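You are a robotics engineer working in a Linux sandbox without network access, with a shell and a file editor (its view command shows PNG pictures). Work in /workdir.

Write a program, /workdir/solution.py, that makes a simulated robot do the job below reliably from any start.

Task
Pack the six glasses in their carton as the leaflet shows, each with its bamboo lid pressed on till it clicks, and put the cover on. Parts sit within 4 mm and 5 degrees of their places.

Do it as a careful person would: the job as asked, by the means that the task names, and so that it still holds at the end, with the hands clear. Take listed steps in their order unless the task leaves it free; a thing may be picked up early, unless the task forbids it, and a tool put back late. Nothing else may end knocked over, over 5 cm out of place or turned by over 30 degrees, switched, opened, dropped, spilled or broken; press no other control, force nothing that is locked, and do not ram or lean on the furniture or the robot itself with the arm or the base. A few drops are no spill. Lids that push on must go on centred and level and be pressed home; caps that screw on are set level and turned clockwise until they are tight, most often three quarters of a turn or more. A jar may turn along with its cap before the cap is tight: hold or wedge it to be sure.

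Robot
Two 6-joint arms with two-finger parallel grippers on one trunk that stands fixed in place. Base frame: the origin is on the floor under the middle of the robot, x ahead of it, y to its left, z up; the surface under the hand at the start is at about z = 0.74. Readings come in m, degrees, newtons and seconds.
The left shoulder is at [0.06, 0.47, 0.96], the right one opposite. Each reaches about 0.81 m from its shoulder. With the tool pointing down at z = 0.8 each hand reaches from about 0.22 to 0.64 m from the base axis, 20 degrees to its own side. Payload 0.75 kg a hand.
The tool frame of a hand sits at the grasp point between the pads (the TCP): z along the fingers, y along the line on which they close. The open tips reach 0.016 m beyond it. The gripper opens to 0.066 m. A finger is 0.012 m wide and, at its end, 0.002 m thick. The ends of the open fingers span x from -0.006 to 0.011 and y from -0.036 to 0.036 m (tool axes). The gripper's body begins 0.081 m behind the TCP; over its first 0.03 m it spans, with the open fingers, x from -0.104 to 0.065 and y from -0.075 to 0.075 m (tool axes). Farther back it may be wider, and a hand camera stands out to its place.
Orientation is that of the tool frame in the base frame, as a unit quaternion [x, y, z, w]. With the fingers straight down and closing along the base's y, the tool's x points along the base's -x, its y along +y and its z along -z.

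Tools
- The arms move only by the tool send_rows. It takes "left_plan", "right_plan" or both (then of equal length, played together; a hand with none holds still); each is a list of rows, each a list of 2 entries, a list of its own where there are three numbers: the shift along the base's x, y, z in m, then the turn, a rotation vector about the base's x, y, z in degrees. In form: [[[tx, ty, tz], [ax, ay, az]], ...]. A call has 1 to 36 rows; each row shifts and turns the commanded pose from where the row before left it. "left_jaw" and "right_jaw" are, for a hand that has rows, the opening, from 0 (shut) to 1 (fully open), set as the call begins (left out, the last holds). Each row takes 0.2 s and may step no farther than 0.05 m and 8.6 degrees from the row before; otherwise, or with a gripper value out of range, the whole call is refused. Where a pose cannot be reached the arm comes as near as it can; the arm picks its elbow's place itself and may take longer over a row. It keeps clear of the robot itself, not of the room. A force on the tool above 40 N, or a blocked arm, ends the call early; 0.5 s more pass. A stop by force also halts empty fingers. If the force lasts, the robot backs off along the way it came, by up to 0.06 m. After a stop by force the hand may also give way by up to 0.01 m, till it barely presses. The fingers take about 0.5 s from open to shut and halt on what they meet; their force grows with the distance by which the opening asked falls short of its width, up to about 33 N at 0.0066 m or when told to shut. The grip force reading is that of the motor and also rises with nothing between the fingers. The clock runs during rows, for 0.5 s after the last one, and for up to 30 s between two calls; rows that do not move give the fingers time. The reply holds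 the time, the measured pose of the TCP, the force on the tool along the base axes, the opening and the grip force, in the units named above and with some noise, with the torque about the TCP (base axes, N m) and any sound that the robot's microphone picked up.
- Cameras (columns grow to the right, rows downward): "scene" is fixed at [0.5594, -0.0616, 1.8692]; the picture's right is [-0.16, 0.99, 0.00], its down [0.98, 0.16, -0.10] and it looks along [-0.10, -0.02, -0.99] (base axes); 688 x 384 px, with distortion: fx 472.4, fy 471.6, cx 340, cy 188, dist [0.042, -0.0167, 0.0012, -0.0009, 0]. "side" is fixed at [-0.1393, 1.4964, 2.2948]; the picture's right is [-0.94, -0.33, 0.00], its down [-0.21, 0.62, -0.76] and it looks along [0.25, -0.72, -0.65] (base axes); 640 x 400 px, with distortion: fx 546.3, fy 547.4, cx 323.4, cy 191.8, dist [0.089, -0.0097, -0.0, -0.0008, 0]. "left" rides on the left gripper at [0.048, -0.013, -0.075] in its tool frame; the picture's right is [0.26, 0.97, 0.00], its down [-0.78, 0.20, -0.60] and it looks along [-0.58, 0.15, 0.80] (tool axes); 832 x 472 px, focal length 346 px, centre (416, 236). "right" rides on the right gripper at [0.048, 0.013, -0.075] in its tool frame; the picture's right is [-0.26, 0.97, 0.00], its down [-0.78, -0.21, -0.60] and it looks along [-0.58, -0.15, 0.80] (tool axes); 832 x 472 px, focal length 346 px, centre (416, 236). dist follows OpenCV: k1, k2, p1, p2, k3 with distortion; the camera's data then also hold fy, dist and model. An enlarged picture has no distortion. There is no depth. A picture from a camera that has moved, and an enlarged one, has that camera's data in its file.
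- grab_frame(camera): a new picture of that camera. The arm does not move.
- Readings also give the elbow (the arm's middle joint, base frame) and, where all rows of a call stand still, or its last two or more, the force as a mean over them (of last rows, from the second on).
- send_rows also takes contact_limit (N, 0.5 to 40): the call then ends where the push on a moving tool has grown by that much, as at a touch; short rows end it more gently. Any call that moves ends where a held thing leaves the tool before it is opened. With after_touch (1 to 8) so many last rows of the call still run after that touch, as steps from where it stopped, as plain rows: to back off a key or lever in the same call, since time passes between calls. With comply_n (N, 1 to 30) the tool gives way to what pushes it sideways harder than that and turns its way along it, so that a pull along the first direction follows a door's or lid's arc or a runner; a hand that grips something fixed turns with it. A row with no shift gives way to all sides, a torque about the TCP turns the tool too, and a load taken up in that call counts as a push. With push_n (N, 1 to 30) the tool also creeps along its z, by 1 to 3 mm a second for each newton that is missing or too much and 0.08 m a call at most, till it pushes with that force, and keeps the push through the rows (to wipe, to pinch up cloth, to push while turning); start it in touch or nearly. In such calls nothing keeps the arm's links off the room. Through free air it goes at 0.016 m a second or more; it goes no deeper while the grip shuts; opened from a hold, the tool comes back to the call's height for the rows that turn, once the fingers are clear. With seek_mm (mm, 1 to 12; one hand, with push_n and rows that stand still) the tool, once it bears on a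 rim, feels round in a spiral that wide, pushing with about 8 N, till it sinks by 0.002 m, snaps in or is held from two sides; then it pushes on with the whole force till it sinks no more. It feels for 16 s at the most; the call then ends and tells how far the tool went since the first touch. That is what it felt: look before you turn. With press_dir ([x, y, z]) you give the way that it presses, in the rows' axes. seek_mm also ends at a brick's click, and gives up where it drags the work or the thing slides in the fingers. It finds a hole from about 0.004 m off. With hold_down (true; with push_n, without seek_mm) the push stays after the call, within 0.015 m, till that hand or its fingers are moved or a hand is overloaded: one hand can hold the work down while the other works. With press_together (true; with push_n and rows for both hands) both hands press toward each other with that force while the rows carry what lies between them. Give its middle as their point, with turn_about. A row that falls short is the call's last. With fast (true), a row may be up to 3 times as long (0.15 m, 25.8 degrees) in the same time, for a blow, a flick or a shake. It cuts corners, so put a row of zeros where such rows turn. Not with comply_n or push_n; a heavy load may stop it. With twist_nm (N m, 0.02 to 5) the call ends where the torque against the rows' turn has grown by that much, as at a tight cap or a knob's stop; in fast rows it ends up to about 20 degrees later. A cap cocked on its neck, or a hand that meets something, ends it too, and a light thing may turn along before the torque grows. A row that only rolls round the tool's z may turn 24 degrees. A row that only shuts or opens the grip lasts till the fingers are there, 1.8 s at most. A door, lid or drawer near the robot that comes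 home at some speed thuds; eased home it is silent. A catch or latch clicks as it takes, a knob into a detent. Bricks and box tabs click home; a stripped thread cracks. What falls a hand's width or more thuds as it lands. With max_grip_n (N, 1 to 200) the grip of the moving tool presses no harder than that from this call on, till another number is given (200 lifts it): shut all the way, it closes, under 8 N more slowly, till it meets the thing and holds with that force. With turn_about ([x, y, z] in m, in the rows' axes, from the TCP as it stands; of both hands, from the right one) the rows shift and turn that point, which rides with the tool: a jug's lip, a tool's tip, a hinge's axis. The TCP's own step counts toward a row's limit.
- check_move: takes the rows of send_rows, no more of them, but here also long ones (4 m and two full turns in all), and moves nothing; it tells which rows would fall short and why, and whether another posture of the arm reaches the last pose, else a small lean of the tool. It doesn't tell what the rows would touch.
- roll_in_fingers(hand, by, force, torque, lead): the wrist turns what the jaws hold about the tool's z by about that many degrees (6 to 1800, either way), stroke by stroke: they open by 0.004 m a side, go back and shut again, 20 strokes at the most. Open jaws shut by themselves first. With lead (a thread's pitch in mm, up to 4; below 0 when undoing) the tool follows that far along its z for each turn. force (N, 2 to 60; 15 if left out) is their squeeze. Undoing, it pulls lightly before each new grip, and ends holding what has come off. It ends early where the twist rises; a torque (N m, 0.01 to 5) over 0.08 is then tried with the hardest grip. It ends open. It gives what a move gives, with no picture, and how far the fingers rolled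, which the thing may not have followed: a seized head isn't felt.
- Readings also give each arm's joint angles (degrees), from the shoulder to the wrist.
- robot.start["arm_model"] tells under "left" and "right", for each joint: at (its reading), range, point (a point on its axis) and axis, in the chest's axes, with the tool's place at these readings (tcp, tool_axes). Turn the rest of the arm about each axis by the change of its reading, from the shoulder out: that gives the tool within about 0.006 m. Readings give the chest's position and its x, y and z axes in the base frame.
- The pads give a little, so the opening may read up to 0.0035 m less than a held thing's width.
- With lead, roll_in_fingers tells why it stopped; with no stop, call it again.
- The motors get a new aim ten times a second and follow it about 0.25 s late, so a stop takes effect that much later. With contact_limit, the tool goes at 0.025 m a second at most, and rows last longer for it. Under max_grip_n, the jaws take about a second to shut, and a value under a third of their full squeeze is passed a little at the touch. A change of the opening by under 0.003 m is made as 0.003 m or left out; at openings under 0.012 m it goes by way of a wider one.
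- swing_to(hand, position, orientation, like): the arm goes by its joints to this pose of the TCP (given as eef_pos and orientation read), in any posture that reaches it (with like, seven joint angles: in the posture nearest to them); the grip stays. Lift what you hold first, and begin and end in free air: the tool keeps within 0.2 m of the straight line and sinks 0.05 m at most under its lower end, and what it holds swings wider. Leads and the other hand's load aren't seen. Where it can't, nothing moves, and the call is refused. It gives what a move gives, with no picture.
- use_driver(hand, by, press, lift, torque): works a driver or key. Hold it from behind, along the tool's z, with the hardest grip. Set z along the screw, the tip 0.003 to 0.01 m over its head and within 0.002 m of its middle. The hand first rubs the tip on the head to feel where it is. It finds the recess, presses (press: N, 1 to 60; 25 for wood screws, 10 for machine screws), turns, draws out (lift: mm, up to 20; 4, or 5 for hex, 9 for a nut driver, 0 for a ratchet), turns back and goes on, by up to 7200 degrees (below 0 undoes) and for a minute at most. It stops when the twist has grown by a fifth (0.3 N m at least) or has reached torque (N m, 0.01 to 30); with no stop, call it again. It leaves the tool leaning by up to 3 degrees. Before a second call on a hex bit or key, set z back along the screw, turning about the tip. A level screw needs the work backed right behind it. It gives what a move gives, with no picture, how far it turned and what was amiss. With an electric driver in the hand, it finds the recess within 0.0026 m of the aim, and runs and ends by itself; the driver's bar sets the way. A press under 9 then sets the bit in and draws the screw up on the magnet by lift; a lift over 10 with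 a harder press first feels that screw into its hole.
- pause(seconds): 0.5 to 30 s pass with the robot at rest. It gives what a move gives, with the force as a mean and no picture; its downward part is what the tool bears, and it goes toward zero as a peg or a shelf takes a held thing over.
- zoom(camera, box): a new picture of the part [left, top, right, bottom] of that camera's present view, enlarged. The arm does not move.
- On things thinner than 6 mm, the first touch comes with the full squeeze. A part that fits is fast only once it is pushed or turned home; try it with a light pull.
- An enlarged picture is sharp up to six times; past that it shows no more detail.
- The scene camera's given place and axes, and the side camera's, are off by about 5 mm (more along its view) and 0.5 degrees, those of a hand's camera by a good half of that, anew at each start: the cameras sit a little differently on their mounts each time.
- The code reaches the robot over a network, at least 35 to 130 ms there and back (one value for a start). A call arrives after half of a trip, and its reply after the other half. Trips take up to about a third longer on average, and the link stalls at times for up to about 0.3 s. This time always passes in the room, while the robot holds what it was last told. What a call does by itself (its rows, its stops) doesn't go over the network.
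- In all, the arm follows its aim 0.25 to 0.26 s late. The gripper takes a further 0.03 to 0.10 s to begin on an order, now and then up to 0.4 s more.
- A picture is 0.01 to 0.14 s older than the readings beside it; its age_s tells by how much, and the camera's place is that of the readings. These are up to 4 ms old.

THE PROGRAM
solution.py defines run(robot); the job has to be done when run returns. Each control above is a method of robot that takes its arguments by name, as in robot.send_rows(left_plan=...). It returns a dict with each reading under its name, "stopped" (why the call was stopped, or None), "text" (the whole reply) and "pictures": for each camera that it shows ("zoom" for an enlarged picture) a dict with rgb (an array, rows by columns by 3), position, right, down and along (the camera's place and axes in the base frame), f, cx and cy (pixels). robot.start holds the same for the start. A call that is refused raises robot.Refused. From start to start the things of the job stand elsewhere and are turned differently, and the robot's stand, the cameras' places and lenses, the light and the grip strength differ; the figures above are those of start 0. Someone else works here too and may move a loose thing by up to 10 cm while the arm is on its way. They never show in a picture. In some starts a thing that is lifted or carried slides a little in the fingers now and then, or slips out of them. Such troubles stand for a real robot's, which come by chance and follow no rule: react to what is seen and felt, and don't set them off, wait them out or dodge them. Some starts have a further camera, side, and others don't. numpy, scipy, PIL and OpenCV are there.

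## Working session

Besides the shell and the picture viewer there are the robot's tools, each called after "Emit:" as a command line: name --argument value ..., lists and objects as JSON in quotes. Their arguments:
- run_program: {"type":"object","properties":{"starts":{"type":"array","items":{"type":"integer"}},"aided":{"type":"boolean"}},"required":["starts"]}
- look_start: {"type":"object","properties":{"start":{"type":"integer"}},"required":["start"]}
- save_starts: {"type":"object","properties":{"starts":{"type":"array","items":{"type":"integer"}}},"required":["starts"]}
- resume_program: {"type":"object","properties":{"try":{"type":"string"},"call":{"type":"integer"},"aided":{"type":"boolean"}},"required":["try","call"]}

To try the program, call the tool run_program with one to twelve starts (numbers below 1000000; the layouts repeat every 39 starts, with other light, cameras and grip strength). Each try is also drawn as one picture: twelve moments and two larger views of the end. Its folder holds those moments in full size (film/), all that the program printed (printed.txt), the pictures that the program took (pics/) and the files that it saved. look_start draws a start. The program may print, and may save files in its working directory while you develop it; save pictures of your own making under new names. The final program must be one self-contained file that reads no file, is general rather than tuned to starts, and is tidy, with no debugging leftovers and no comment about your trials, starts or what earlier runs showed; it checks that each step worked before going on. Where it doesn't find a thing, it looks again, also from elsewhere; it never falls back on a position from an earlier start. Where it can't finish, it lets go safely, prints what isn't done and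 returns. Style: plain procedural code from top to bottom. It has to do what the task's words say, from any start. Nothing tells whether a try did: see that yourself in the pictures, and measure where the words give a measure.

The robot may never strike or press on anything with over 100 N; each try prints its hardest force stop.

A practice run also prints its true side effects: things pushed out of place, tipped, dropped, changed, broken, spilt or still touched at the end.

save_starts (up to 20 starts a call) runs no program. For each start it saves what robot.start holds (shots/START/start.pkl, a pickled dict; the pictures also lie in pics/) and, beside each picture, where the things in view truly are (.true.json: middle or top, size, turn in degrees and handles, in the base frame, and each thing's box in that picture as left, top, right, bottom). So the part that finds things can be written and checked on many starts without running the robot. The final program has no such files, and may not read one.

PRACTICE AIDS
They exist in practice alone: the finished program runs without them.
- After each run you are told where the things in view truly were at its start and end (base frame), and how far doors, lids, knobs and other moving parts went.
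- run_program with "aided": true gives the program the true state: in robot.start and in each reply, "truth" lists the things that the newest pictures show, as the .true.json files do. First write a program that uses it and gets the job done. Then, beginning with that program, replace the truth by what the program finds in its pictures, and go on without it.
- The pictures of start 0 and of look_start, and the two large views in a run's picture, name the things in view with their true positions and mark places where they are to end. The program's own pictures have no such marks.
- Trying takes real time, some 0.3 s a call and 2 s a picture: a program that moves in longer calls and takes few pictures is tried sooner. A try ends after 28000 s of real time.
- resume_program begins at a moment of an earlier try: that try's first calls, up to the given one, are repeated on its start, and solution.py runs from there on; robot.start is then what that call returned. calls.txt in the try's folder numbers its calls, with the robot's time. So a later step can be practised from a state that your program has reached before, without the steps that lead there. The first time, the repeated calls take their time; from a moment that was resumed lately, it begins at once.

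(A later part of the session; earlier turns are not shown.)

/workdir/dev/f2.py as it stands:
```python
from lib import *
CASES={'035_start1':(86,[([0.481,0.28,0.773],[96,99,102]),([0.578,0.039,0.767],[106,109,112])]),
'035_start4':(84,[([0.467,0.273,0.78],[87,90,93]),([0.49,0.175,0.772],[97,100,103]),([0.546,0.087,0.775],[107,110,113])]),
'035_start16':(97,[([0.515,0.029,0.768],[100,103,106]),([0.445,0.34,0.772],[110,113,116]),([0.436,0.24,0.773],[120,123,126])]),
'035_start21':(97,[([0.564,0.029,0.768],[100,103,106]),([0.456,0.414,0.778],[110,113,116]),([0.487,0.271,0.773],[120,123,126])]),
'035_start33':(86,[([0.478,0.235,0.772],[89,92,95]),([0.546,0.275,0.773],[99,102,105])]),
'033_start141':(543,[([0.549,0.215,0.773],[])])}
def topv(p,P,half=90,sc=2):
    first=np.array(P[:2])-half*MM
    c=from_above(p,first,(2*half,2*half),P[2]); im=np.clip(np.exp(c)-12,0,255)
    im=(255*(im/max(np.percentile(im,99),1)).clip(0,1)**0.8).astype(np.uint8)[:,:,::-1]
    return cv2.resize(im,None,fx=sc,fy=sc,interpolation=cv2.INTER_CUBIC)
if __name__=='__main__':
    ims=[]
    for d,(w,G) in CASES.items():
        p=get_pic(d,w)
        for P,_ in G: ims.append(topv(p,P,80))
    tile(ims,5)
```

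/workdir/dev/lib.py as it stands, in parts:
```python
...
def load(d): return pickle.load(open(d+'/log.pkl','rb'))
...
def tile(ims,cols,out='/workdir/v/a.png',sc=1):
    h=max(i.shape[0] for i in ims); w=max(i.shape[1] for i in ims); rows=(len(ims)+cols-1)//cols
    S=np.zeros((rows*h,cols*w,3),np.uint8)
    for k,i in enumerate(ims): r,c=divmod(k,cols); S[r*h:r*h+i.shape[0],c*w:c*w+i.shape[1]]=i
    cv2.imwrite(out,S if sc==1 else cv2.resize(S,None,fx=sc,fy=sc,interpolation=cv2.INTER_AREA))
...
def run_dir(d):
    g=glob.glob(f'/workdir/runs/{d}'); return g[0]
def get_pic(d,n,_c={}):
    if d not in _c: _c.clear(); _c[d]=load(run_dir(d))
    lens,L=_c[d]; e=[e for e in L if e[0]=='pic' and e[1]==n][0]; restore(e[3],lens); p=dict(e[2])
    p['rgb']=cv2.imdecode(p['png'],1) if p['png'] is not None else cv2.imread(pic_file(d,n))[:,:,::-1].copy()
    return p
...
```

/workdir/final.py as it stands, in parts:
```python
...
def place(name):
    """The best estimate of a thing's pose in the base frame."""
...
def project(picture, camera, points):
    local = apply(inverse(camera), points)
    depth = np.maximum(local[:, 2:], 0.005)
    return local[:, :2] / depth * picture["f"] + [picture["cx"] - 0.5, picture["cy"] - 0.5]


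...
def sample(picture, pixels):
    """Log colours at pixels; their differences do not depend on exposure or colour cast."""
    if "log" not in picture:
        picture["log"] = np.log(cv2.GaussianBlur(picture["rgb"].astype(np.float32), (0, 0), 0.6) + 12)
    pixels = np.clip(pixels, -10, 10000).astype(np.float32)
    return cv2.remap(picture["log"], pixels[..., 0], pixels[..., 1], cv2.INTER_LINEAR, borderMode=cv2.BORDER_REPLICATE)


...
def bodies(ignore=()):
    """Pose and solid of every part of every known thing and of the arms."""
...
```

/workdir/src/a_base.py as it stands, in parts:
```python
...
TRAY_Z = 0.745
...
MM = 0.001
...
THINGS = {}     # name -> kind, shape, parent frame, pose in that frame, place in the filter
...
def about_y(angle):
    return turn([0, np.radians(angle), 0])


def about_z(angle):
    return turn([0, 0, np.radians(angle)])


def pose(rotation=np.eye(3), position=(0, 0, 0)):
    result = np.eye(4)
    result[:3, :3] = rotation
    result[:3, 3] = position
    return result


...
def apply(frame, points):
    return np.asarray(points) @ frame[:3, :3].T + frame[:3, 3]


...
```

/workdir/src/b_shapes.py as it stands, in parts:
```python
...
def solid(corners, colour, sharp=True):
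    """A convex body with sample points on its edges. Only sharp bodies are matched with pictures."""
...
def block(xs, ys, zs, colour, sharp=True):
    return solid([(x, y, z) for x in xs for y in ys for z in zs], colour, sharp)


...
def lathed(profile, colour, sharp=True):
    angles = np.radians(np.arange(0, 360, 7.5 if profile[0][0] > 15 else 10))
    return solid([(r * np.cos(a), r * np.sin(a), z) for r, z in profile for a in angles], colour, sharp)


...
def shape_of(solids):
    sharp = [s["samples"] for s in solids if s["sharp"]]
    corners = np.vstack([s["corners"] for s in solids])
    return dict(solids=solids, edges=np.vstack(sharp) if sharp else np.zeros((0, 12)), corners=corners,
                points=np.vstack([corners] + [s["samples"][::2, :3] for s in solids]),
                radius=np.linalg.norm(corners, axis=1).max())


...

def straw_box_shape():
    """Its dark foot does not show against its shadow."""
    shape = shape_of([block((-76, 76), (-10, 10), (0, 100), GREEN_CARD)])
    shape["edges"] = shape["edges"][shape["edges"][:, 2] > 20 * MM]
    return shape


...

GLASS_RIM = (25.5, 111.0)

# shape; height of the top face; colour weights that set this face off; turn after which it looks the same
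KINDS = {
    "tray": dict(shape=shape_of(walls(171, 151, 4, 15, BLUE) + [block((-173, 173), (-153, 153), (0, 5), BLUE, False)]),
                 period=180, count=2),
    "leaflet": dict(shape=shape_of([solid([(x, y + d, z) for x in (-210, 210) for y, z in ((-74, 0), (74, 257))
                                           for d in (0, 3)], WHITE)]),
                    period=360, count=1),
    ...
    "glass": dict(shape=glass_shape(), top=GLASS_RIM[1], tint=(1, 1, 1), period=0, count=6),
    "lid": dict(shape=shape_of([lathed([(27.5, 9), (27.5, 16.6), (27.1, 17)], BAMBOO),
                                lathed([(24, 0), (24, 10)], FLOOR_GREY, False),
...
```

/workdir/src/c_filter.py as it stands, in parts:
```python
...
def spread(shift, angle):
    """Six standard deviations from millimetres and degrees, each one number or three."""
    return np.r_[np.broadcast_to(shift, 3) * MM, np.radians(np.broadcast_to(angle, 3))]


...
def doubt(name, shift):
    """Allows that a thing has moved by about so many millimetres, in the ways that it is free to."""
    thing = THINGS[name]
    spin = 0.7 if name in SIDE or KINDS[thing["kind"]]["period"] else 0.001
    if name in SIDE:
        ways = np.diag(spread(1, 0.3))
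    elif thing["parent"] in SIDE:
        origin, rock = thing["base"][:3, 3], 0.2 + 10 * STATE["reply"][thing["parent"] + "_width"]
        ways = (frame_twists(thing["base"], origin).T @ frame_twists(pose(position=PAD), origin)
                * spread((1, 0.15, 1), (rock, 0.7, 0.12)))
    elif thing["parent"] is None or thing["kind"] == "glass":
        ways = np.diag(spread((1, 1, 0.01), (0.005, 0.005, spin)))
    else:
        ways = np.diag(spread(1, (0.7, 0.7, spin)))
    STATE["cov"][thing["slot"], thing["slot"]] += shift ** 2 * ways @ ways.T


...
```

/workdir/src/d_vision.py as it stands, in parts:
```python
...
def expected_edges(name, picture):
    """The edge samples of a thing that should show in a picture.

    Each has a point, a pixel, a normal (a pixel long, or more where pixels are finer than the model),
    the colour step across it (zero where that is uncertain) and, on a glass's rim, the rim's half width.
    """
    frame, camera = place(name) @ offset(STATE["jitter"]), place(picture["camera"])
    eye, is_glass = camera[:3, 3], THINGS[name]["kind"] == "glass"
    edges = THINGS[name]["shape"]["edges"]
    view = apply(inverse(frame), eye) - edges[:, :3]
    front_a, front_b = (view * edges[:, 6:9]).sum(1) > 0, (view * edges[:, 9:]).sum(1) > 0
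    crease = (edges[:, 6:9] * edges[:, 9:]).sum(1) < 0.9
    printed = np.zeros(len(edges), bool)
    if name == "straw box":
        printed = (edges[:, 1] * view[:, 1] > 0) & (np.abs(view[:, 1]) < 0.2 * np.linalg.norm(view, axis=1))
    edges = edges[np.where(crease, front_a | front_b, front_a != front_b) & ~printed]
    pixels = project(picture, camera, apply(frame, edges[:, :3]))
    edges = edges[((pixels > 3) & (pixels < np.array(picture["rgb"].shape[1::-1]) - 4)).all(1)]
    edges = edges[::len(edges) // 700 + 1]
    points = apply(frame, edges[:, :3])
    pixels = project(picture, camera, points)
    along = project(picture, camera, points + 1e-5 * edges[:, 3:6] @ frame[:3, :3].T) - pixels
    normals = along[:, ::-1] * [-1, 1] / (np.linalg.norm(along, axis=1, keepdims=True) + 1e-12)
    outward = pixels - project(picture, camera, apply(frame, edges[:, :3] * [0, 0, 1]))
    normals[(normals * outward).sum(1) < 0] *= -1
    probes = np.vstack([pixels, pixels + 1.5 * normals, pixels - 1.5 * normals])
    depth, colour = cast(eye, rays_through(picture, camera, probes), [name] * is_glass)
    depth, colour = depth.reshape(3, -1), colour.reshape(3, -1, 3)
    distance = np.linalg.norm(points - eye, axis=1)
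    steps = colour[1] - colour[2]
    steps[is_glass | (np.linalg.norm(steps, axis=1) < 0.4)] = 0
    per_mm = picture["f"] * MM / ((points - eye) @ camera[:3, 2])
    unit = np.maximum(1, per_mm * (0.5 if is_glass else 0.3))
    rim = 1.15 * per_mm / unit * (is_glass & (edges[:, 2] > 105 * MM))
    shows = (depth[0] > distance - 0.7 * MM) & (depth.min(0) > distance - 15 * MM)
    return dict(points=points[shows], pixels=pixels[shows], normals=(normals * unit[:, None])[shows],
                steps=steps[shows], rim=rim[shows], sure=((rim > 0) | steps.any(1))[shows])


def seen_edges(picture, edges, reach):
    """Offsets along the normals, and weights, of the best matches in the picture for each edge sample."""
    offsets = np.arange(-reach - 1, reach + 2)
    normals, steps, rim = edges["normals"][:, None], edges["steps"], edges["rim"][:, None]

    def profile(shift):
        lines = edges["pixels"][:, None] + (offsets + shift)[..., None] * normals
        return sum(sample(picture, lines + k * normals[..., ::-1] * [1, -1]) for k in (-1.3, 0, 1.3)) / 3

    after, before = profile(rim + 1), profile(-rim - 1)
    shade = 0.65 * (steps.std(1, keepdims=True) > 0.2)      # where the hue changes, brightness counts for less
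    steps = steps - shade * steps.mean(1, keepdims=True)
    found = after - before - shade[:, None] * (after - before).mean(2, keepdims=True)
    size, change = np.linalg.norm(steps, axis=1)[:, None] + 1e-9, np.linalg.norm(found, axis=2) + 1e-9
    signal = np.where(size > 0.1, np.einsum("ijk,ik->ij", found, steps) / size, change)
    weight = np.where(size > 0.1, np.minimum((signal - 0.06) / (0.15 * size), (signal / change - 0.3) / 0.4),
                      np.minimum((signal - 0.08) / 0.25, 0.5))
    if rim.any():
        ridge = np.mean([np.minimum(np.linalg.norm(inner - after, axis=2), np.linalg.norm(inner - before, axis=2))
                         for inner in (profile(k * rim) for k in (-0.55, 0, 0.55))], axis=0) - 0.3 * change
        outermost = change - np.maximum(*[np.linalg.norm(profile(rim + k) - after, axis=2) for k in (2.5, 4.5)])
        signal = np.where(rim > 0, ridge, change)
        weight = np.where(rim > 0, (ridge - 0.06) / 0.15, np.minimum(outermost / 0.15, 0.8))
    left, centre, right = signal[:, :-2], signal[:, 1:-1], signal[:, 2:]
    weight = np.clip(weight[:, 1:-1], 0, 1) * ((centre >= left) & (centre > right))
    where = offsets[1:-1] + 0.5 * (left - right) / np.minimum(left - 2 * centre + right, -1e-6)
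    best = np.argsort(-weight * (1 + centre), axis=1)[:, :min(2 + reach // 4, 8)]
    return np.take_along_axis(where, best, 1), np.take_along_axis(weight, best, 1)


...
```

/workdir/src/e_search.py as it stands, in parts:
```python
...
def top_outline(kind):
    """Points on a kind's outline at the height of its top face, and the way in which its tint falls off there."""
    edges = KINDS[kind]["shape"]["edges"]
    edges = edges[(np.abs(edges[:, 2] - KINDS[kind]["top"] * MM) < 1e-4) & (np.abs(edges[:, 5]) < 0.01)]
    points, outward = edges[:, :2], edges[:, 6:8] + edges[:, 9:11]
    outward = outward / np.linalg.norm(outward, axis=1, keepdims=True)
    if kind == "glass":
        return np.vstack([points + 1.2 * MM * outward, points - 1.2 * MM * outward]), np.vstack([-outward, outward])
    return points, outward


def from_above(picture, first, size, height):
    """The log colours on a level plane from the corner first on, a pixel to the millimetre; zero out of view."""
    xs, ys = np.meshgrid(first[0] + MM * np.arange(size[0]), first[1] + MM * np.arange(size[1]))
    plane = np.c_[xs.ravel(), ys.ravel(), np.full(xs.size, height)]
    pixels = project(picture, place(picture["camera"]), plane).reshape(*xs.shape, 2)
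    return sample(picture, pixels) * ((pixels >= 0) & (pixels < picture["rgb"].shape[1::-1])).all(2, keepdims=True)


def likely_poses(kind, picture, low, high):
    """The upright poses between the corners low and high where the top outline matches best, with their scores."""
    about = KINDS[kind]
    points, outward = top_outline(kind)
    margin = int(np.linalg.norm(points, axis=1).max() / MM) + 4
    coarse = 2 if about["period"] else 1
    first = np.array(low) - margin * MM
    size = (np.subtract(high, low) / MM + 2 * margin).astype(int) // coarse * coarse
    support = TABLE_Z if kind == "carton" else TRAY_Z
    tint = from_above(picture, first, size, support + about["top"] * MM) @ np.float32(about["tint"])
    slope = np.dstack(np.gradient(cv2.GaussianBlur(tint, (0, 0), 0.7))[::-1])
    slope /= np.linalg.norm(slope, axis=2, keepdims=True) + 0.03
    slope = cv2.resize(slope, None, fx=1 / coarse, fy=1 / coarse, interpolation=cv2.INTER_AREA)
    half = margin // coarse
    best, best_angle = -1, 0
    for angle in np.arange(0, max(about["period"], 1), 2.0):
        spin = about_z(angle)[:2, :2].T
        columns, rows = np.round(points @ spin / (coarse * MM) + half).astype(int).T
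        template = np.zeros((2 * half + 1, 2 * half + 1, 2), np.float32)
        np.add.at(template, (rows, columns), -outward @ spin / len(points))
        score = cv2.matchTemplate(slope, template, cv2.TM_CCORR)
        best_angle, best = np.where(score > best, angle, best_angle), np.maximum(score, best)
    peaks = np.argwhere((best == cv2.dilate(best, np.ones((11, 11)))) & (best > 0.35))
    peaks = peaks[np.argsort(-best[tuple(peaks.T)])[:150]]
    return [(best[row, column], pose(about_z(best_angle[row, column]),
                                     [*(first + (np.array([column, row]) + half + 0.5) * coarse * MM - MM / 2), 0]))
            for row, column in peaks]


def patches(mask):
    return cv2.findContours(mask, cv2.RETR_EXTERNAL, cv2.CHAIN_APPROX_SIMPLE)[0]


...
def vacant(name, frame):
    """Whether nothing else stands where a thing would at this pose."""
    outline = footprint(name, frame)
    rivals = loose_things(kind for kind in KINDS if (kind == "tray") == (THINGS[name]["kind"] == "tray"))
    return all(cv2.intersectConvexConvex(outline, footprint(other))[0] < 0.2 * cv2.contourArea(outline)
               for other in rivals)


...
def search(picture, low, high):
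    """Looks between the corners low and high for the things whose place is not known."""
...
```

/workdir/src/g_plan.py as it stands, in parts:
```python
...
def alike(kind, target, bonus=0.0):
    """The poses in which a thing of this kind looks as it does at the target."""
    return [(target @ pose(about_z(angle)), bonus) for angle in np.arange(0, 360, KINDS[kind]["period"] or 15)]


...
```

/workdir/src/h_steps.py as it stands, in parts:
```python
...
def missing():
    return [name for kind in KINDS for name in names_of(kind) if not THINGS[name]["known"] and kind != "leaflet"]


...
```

View /workdir/v/a.png

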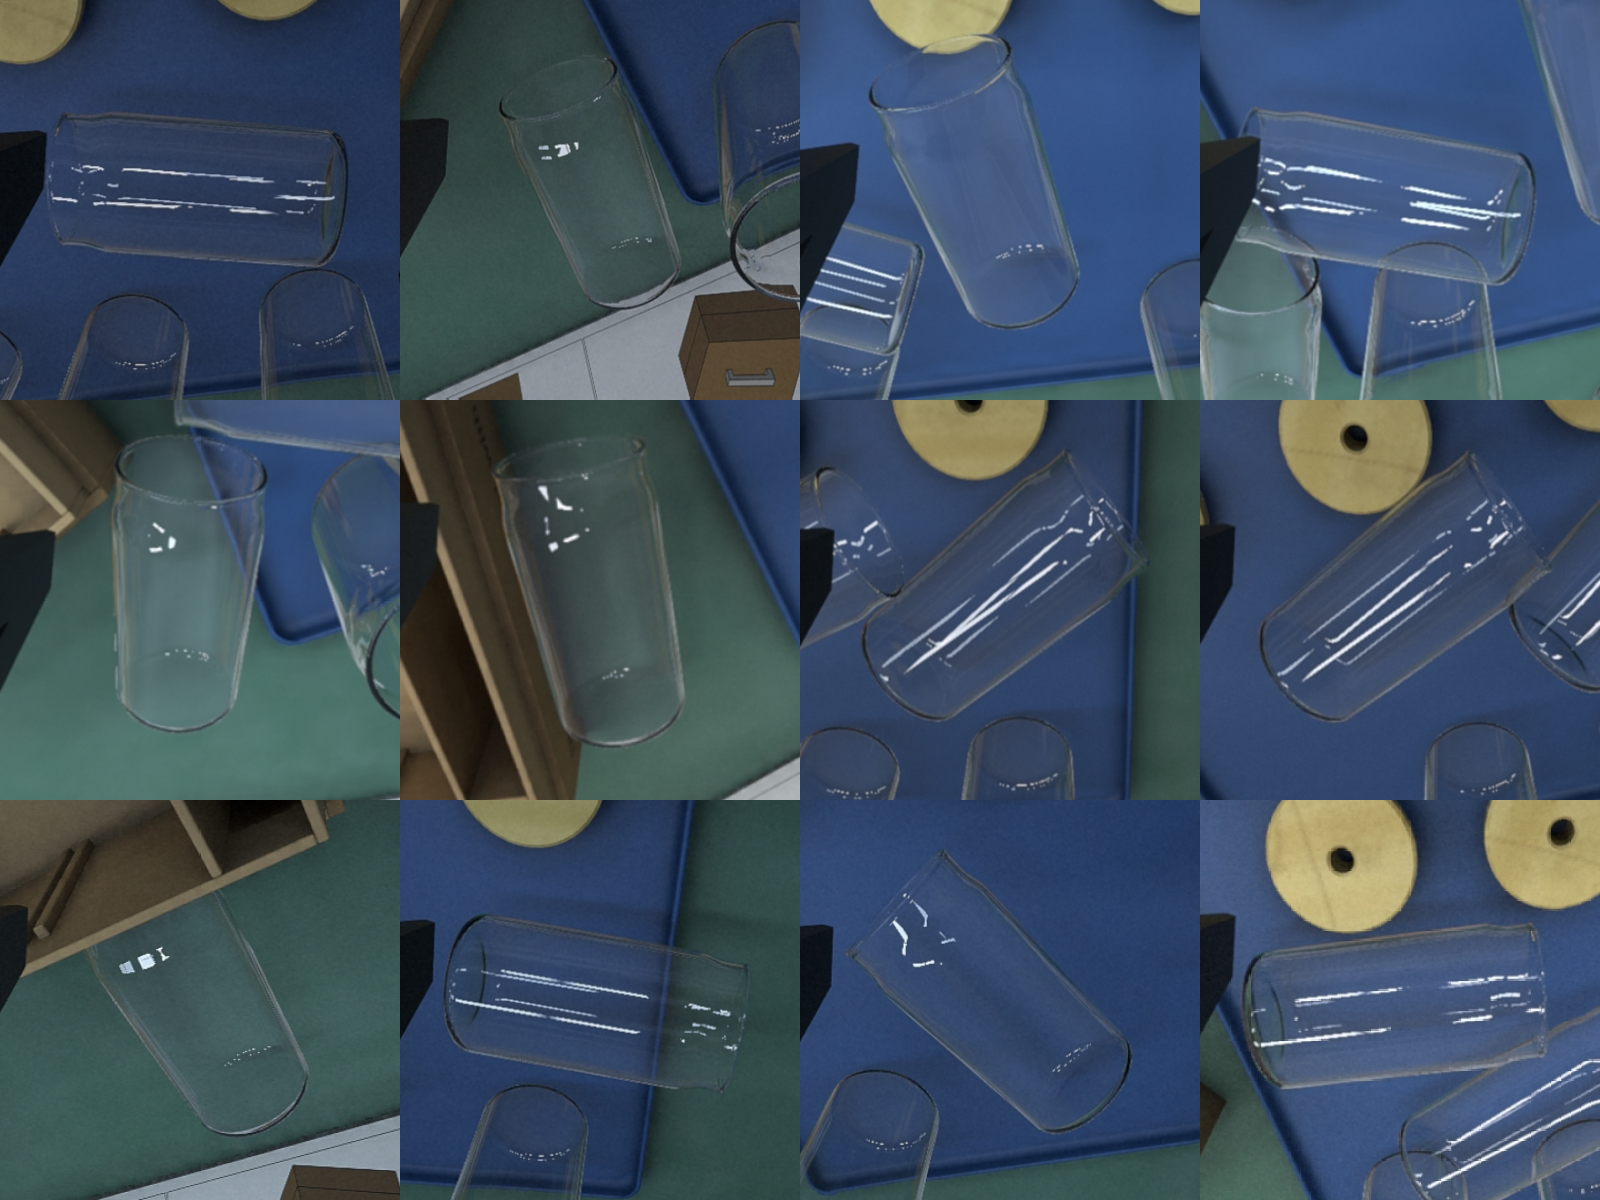

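```bash
cd /workdir && cp -r src src_old6 && python3 - <<'E'
import re
def sub(f,a,b,n=1):
    s=open(f).read(); assert s.count(a)>=1,(f,a); s=s.replace(a,b) if n==0 else s.replace(a,b,n); open(f,'w').write(s)
sub('src/b_shapes.py','''def straw_box_shape():''','''def fallen_glass_shape():
    """On its side, the mouth toward x, only the outline of a glass shows."""
    profile = [(24.5, 0), (25.8, 0.25), (27, 1), (27.75, 2.2), (28, 3.5), (28, 97), (26.7, 104), (26.7, 110.8),
               (26.6, 111.25), (26.35, 111.65), (25.95, 111.9), (25.5, 112)]
    return shape_of([solid(apply(LAID, lathed(profile, None)["corners"]) / MM, None)])


def straw_box_shape():''')
sub('src/b_shapes.py','''GLASS_RIM = (25.5, 111.0)
''','''GLASS_RIM = (25.5, 111.0)
LAID = pose(about_y(90), (-0.056, 0, 0.028))        # a glass in the frame of a fallen glass
''')
sub('src/b_shapes.py','''    "lid": dict(shape''','''    "fallen glass": dict(shape=fallen_glass_shape(), top=28, tint=(1, 0, 0), period=360, count=0),
    "lid": dict(shape''')
E
cd dev && cat > f4.py <<'E'
from f2 import *
S=KINDS['fallen glass']['shape']; e=S['edges']; print(e.shape,len(S['points']),len(S['solids'][0]['planes']),((e[:,6:9]*e[:,9:]).sum(1)<0.9).sum())
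g=KINDS['glass']['shape']; print(g['edges'].shape,len(g['points']),len(g['solids'][0]['planes']))
# crop of a glass end, magnified
p=get_pic('035_start21',121); im=p['rgb'][:,:,::-1]; c=project(p,place(p['camera']),np.array([[0.487,0.271,0.773]]))[0]; print(p['f'],c,im.shape)
cv2.imwrite('/workdir/v/a.png',cv2.resize((255*(im/255.)**0.6).astype(np.uint8),None,fx=1.8,fy=1.8,interpolation=cv2.INTER_CUBIC))
E
python3 f4.py
```

```text
(2928, 12) 2040 482 96
(1944, 12) 1392 146
557.7 [455.772 256.911] (472, 832, 3)
```

View /workdir/v/a.png

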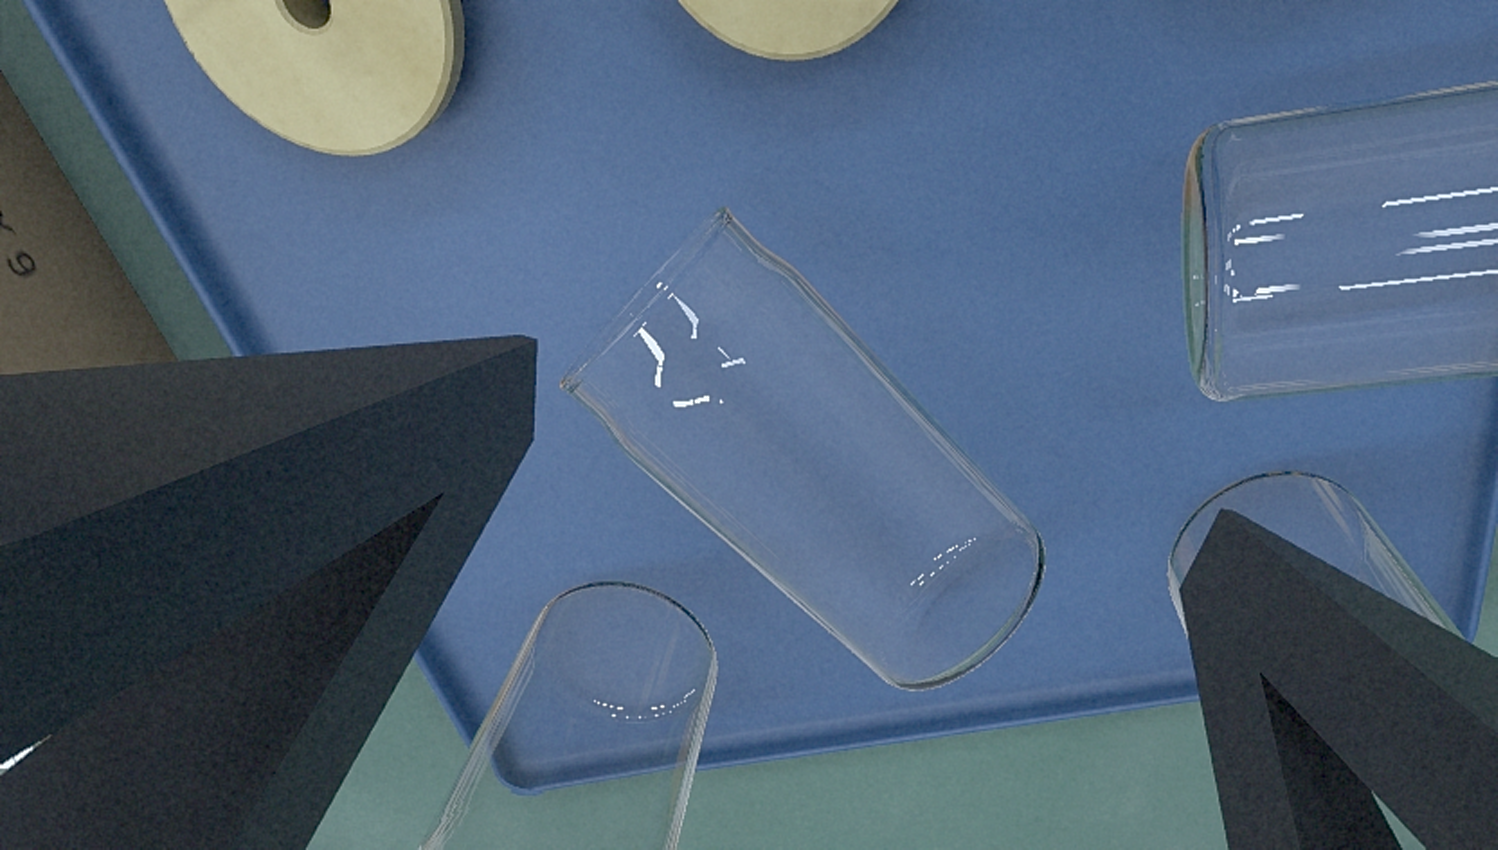

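```bash
cd /workdir && cat > dev/ed.py <<'E'
def sub(f,a,b,n=1):
    f='/workdir/src/'+f; s=open(f).read(); assert s.count(a)==1 or (n==0 and a in s),(f,s.count(a),a); open(f,'w').write(s.replace(a,b))
E
cd dev && python3 - <<'E'
from ed import sub
s=open('/workdir/src/b_shapes.py').read()
a=s[s.index('def fallen_glass_shape'):s.index('def straw_box_shape')]
sub('b_shapes.py',a,'''def fallen_glass_shape():
    """On its side, the mouth toward x, what shows of a glass is the outline of its body, its neck and its rim."""
    def laid(profile):
        return solid(apply(LAID, lathed(profile, None)["corners"]) / MM, None)

    def bend(r, z, radius, angles):
        return [(r + radius * np.cos(a), z + radius * np.sin(a)) for a in np.radians(angles)]

    parts = (bend(24.5, 3.5, 3.5, range(-90, 1, 18)) + [(28, 96), (25.6, 104)], [(25.6, 104), (25.6, 109.5)],
             bend(*GLASS_RIM, 1.15, range(-90, 91, 20)))
    edges = np.vstack([laid(part)["samples"] for part in parts])
    return dict(shape_of([laid([(28, 0), (28, 112)])]), edges=edges[(edges[:, 6:9] * edges[:, 9:]).sum(1) > 0.9])


''')
sub('d_vision.py','''    eye, is_glass = camera[:3, 3], THINGS[name]["kind"] == "glass"
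''','''    eye, kind = camera[:3, 3], THINGS[name]["kind"]
    is_glass = kind in ("glass", "fallen glass")
''')
sub('d_vision.py','''    along = project(picture, camera, points + 1e-5 * edges[:, 3:6] @ frame[:3, :3].T) - pixels
''','''    along, outward = (project(picture, camera, points + 1e-5 * way @ frame[:3, :3].T) - pixels
                      for way in (edges[:, 3:6], edges[:, 9:]))
''')
sub('d_vision.py','''    outward = pixels - project(picture, camera, apply(frame, edges[:, :3] * [0, 0, 1]))
''','')
sub('d_vision.py','''    return dict(points=points[shows], pixels=pixels[shows], normals=(normals * unit[:, None])[shows],
                steps=steps[shows], rim=rim[shows], sure=((rim > 0) | steps.any(1))[shows])''','''    sure = (rim > 0) | steps.any(1) | (kind == "fallen glass")
    return dict(points=points[shows], pixels=pixels[shows], normals=(normals * unit[:, None])[shows],
                steps=steps[shows], rim=rim[shows], sure=sure[shows], glass=is_glass)''')
sub('d_vision.py','''    if rim.any():
''','''    if edges["glass"]:
''')
sub('c_filter.py','''    elif thing["parent"] is None or thing["kind"] == "glass":
''','''    elif thing["kind"] == "fallen glass":       # one end may lie on something
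        ways = np.diag(spread((1, 1, 0.25), (0.001, 0.4, spin)))
    elif thing["parent"] is None or thing["kind"] == "glass":
''')
s=open('/workdir/src/e_search.py').read()
sub('e_search.py','''    edges = KINDS[kind]["shape"]["edges"]
    edges = edges[(np.abs''','''    edges = (shape_of([block((-55, 55), (-27, 27), (0, 28), None)]) if kind == "fallen glass"
             else KINDS[kind]["shape"])["edges"]
    edges = edges[(np.abs''')
sub('e_search.py','''def likely_poses(kind''','''def unsigned(vectors):
    """Plane vectors with their angles doubled, so that opposite ones are alike."""
    x, y = vectors[..., 0], vectors[..., 1]
    return np.stack([x * x - y * y, 2 * x * y], -1)


def likely_poses(kind''')
sub('e_search.py','''    slope = cv2.resize(slope, None,''','''    compared = unsigned if kind == "fallen glass" else np.asarray
    slope = cv2.resize(compared(slope), None,''')
sub('e_search.py','''-outward @ spin / len(points))''','''compared(-outward @ spin) / len(points))''')
E
cat > f5.py <<'E'
from f2 import *
import lib
lib.trace=lambda *a:0
def lay(name): THINGS[name].update(kind='fallen glass',shape=KINDS['fallen glass']['shape'])
if __name__=='__main__':
  for d,(w,G) in CASES.items():
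    p=get_pic(d,w); t=time.time()
    low,high=(0.2,-0.7),(0.85,0.62)
    search(p,low,high); print(d,missing())
    name=missing()[0]; lay(name); t=time.time()
    src=open('/workdir/src/e_search.py').read(); exec(src[src.index('def likely_poses'):src.index('def patches')].replace('0.35','0.05'))
    C=likely_poses('fallen glass',p,low,high); print(len(C),time.time()-t)
    C=[c for c in C if vacant(name,c[1])]
    print('  '.join('%.2f%s'%(s,'*%d'%(1000*min(np.linalg.norm(f[:2,3]-P[:2]) for P,_ in G)) if min(np.linalg.norm(f[:2,3]-P[:2]) for P,_ in G)<0.04 else '') for s,f in C[:22]))
E
python3 f5.py
```

```text
035_start1 ['glass 1', 'glass 2', 'glass 4']
150 4.185680150985718
0.38  0.37  0.37  0.37  0.37  0.37  0.37  0.36  0.35  0.35  0.35  0.35  0.35  0.34  0.33  0.33  0.33  0.33  0.32  0.32*11  0.32  0.31
035_start4 ['glass 1', 'glass 3', 'glass 6']
150 4.161481857299805
0.48  0.47  0.44  0.38  0.38  0.37  0.37  0.36  0.36  0.36  0.35  0.35  0.34  0.34  0.34  0.34  0.34  0.34  0.34  0.34  0.34  0.33
035_start16 ['glass 1', 'glass 2', 'glass 4']
150 4.181605339050293
0.43  0.42  0.41  0.41  0.40  0.40  0.39  0.38  0.38  0.38  0.38  0.38  0.37  0.37  0.37  0.37  0.37  0.36  0.36  0.36  0.36  0.36
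035_start21 ['glass 1', 'glass 2', 'glass 4']
150 3.8800294399261475
0.43  0.41  0.39  0.38  0.38  0.38  0.38  0.37  0.37  0.37  0.37  0.36  0.36  0.36  0.36*10  0.36  0.35  0.35  0.35  0.35  0.35  0.34
035_start33 ['glass 1', 'glass 2', 'glass 3']
150 3.696162462234497
0.42  0.40  0.39  0.39  0.38  0.37  0.37  0.37  0.37  0.37  0.36  0.35  0.35  0.35  0.35  0.34  0.34  0.34  0.33  0.33  0.33  0.33*2
033_start141 ['glass 5']
150 4.082442283630371
0.37  0.37  0.37  0.36  0.35  0.35  0.34  0.34  0.34  0.34  0.34  0.33  0.33  0.33  0.32  0.32  0.32  0.32  0.31  0.31  0.31  0.31
```

```bash
cd /workdir/dev && cat > f6.py <<'E'
from f2 import *
import lib
lib.trace=lambda *a:0
from f5 import lay
def field(p,low,high,eps=0.02,mode=0):
    sample(p,np.zeros((1,1,2))); q=dict(p,log=p['log'].copy()); cam=place(p['camera'])
    for frame,body in bodies():
        c=apply(frame,body['corners'])
        if c[:,2].max()>TRAY_Z+0.003: cv2.fillConvexPoly(q['log'],cv2.convexHull(project(p,cam,c).round().astype(np.int32)),(np.nan,)*3)
    first=np.array(low)-0.066; size=(np.subtract(high,low)/MM+132).astype(int)//2*2
    c=from_above(q,first,size,TRAY_Z+0.028); c=cv2.GaussianBlur(c,(0,0),0.7)
    gy,gx=np.gradient(c,axis=(0,1))
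    if mode==0: gx,gy=gx[...,:1],gy[...,:1]
    a=(gx*gx-gy*gy).sum(2); b=(2*gx*gy).sum(2); m=(gx*gx+gy*gy).sum(2)
    return first,np.nan_to_num(np.dstack([a,b])/(m+eps**2)[...,None]).astype(np.float32),c
def cands(first,F):
    points,outward=top_outline('fallen glass'); half=33
    F=cv2.resize(F,None,fx=.5,fy=.5,interpolation=cv2.INTER_AREA)
    best,ba=-1,0
    for angle in np.arange(0,180,2.):
        spin=about_z(angle)[:2,:2].T; col,row=np.round(points@spin/(2*MM)+half).astype(int).T
        T=np.zeros((2*half+1,2*half+1,2),np.float32); np.add.at(T,(row,col),unsigned(outward@spin)/len(points))
        s=cv2.matchTemplate(F,T,cv2.TM_CCORR); ba,best=np.where(s>best,angle,ba),np.maximum(s,best)
    peaks=np.argwhere((best==cv2.dilate(best,np.ones((11,11))))&(best>0.02)); peaks=peaks[np.argsort(-best[tuple(peaks.T)])[:150]]
    return [(best[r,c],pose(about_z(ba[r,c]),[*(first+(np.array([c,r])+half+0.5)*2*MM-MM/2),0])) for r,c in peaks]
if __name__=='__main__':
  ims=[]
  for d,(w,G) in CASES.items():
    p=get_pic(d,w); low,high=(0.2,-0.7),(0.85,0.62)
    search(p,low,high); name=missing()[0]; lay(name); print(d)
    for eps,mode in ((0.02,0),(0.03,1),(0.05,1)):
        first,F,c=field(p,low,high,eps,mode); C=[c for c in cands(first,F) if vacant(name,c[1])]
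        print('   ','  '.join('%.2f%s'%(s,'*%d'%(1000*min(np.linalg.norm(f[:2,3]-P[:2]) for P,_ in G)) if min(np.linalg.norm(f[:2,3]-P[:2]) for P,_ in G)<0.04 else '') for s,f in C[:18]))
        if mode==1 and eps==0.03:
            im=cv2.cvtColor((255*np.linalg.norm(F,axis=2)).astype(np.uint8),cv2.COLOR_GRAY2BGR); im[np.isnan(c[...,0])]=(90,40,0)
            for k,(s,f) in enumerate(C[:6]): cv2.polylines(im,[((apply(f,[(-.056,-.028,0),(.056,-.028,0),(.056,.028,0),(-.056,.028,0)])[:,:2]-first)/MM).astype(np.int32)],True,(0,0,255))
            ims.append(im.transpose(1,0,2).copy())
  tile([ims[0],ims[5]],1)
E
python3 f6.py
```

```text
035_start1
    0.56*11  0.53*11  0.47  0.46  0.45  0.45  0.44  0.44  0.44  0.42  0.41  0.41  0.40  0.40  0.39  0.37  0.37  0.37
    0.58*11  0.56  0.53  0.51*11  0.46  0.46  0.45  0.45  0.44  0.44  0.44  0.43  0.42  0.41  0.40  0.40  0.40  0.39
    0.51  0.51  0.50*11  0.45  0.45  0.44  0.44  0.43*11  0.41  0.40  0.39  0.39  0.38  0.37  0.37  0.36  0.36  0.35
035_start4
    0.48*6  0.45  0.44  0.44  0.44  0.43  0.43  0.43  0.42  0.42  0.42  0.41*6  0.41  0.40  0.39  0.39  0.39  0.39
    0.52*5  0.50*6  0.48  0.47  0.46  0.45  0.45  0.44  0.44  0.44  0.44  0.44*13  0.43  0.42  0.41  0.41  0.41  0.41
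    0.45  0.44  0.44  0.44*6  0.43  0.43  0.42  0.42  0.42  0.41  0.41  0.40*5  0.40  0.40  0.40  0.39  0.38  0.38
035_start16
    0.51  0.45  0.44  0.44*6  0.43  0.42  0.41  0.41  0.41  0.40  0.40  0.39  0.39  0.39  0.39  0.39  0.38  0.37
    0.61  0.53  0.49*8  0.47*8  0.47  0.46  0.46  0.46  0.45*6  0.44  0.44  0.43  0.42  0.42  0.42  0.41  0.40  0.39
    0.56  0.51  0.44  0.44  0.44  0.42  0.42  0.41  0.40  0.39  0.39  0.38  0.38  0.38*4  0.38  0.37  0.36  0.36
035_start21
    0.58*10  0.56*10  0.47  0.45  0.45  0.45  0.45  0.44  0.43*4  0.41  0.41  0.41  0.40  0.39  0.38  0.38  0.38  0.38*6
    0.59*10  0.57*10  0.57  0.47  0.47  0.46  0.46  0.45  0.45  0.45  0.44  0.43  0.43*4  0.43*6  0.42  0.41  0.40  0.40
    0.54  0.52*10  0.49*10  0.45  0.45  0.44  0.44  0.44  0.43  0.43  0.43  0.42  0.39  0.39  0.38  0.38  0.38  0.37
035_start33
    0.60  0.59  0.51  0.48  0.47  0.47  0.46  0.46  0.46  0.45*6  0.45  0.45  0.43  0.42  0.42  0.42  0.41  0.41
    0.60  0.54  0.54  0.51  0.48  0.47  0.46  0.46  0.46*4  0.46  0.46  0.45  0.45  0.45*5  0.45  0.44  0.43  0.43
    0.59  0.50  0.47  0.47  0.46  0.46  0.45  0.45  0.45  0.44  0.43  0.42  0.42  0.41  0.41  0.41  0.41  0.40
033_start141
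    0.50  0.50  0.48  0.46  0.46  0.44  0.44  0.43  0.43  0.42  0.41  0.41  0.41*5  0.41  0.41  0.41  0.40  0.39*13
    0.60  0.52  0.52  0.50  0.48*5  0.46  0.46  0.46  0.45  0.45  0.44  0.44*13  0.43  0.43  0.43  0.42  0.42  0.42
    0.56  0.49  0.45  0.44  0.44  0.43  0.43  0.42  0.41  0.41  0.40  0.39  0.39  0.39  0.39  0.39  0.39*5  0.39
```

View /workdir/v/a.png

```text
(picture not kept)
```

```bash
cd /workdir/dev && cat > f7.py <<'E'
from f2 import *
import lib
lib.trace=lambda *a:0
from f5 import lay
from f6 import cands
def first_pic(d):
    lens,L=load(run_dir(d)); n=[e[1] for e in L if e[0]=='pic'][0]; return get_pic(d,n)
def field(p,p0,low,high,eps,mask,chan):
    sample(p,np.zeros((1,1,2))); q=dict(p,log=p['log'].copy()); cam=place(p['camera'])
    if mask:
      for frame,body in bodies():
        c=apply(frame,body['corners'])
        if c[:,2].max()>TRAY_Z+0.02: cv2.fillConvexPoly(q['log'],cv2.convexHull(project(p,cam,c).round().astype(np.int32)),(np.nan,)*3)
    first=np.array(low)-0.066; size=(np.subtract(high,low)/MM+132).astype(int)//2*2
    g,g0=[np.stack(np.gradient(cv2.GaussianBlur(from_above(x,first,size,TRAY_Z+0.028),(0,0),0.7)[...,chan],axis=(1,0)),-1) for x in (q,p0)]
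    m=(g*g).sum((2,3)); dm=((g-g0)**2).sum((2,3))
    F=unsigned(g).sum(2)/(m+eps**2)[...,None]*np.minimum(1,dm/(m+1e-9))[...,None]
    return first,np.nan_to_num(F).astype(np.float32)
if __name__=='__main__':
  for d,(w,G) in CASES.items():
    p0=first_pic(d); p=get_pic(d,w); low,high=(0.2,-0.7),(0.85,0.62)
    search(p,low,high); name=missing()[0]; lay(name); print(d)
    for eps,mask,chan in ((0.02,0,[0]),(0.02,1,[0]),(0.025,0,[0,1,2]),(0.025,1,[0,1,2])):
        first,F=field(p,p0,low,high,eps,mask,chan); C=[c for c in cands(first,F) if vacant(name,c[1])]
        print('   ','  '.join('%.2f%s'%(s,'*%d'%(1000*min(np.linalg.norm(f[:2,3]-P[:2]) for P,_ in G)) if min(np.linalg.norm(f[:2,3]-P[:2]) for P,_ in G)<0.04 else '') for s,f in C[:14]))
E
python3 f7.py
```

```text
035_start1
    0.51*11  0.48*11  0.40*1  0.37*28  0.31  0.31  0.31*18  0.31  0.31  0.30  0.30  0.30  0.29  0.28
    0.51*11  0.48*11  0.40*1  0.37*28  0.30*18  0.30  0.27  0.25  0.25  0.24*28  0.23  0.23*25  0.20  0.19
    0.56*11  0.49*11  0.48*1  0.38*28  0.34*18  0.32  0.31  0.31  0.31  0.31  0.31  0.30  0.30  0.30
    0.56*11  0.49*11  0.48*1  0.38*28  0.33*18  0.30  0.27*36  0.27  0.25  0.25*28  0.24*25  0.24  0.22  0.21
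035_start4
    0.53*6  0.43*7  0.37*7  0.36*19  0.34*13  0.33*23  0.33*25  0.30*32  0.27  0.27  0.26  0.25*16  0.20*33  0.20
    0.48*6  0.43*7  0.35*7  0.35*13  0.35*22  0.31*23  0.29*24  0.24*16  0.20*33  0.20*29  0.20*39  0.19  0.19  0.19
    0.58*6  0.57*5  0.47*6  0.35*22  0.35*11  0.32*23  0.31*32  0.28  0.27  0.25  0.24  0.23  0.22  0.21
    0.57*5  0.53*6  0.43*6  0.35*22  0.35*11  0.30*16  0.29*24  0.29*23  0.25  0.24  0.23  0.22  0.21*32  0.20
035_start16
    0.40*4  0.38*6  0.30*24  0.26  0.26  0.26  0.25  0.25  0.24  0.24  0.22  0.22  0.21  0.21*16
    0.40*4  0.38*6  0.30*24  0.26  0.26  0.26  0.25  0.25  0.24*2  0.24  0.22  0.21  0.21*16  0.20
    0.49*5  0.47*8  0.47*8  0.33*2  0.31*24  0.29*21  0.27  0.26  0.26  0.26  0.25  0.25  0.25  0.24
    0.49*5  0.47*8  0.47*8  0.31*24  0.29*2  0.29*21  0.27  0.26  0.26  0.26  0.25  0.25  0.24  0.23
035_start21
    0.48*10  0.48*10  0.45*5  0.44*4  0.30*36  0.29*11  0.29*36  0.27*22  0.27  0.27*26  0.26  0.26  0.26  0.25*37
    0.48*10  0.48*10  0.44*4  0.35*6  0.31*11  0.27*22  0.27  0.25*37  0.25  0.24*30  0.24  0.24  0.24  0.24
    0.54*6  0.53*10  0.52*10  0.48*6  0.32*36  0.31  0.31*34  0.30*39  0.30  0.29  0.28*22  0.27*27  0.27  0.26
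    0.53*10  0.52*10  0.48*6  0.43*6  0.30*39  0.29  0.28*22  0.27*27  0.26  0.26  0.25  0.25  0.24*30  0.24
035_start33
    0.50*6  0.48*2  0.33  0.32*24  0.32  0.31*28  0.31  0.25  0.25*39  0.23  0.23*25  0.22  0.16  0.16
    0.50*6  0.36*4  0.33  0.32*24  0.25*39  0.24*17  0.22*30  0.22  0.19*36  0.16  0.16  0.16  0.16  0.15
    0.57*2  0.53*5  0.35*24  0.34  0.32  0.31  0.29*29  0.26*39  0.26  0.24  0.24*25  0.23  0.18  0.18
    0.53*5  0.45*6  0.35*24  0.34  0.29*29  0.26*39  0.23  0.22*25  0.21*36  0.17  0.16  0.16  0.16  0.16
033_start141
    0.40*5  0.38*13  0.38  0.33  0.33*31  0.32  0.32  0.31*24  0.31  0.30  0.30  0.30  0.30  0.30
    0.38*5  0.38  0.35*13  0.34*29  0.32  0.32  0.30*24  0.30  0.29  0.29  0.29  0.28  0.25  0.22
    0.49*5  0.46*13  0.36  0.35*31  0.35  0.33  0.31  0.31  0.30  0.30  0.30  0.30  0.29  0.29
    0.48*5  0.42*13  0.38*8  0.36  0.36*31  0.35  0.31  0.30*20  0.29  0.29  0.29  0.29  0.28  0.28
```

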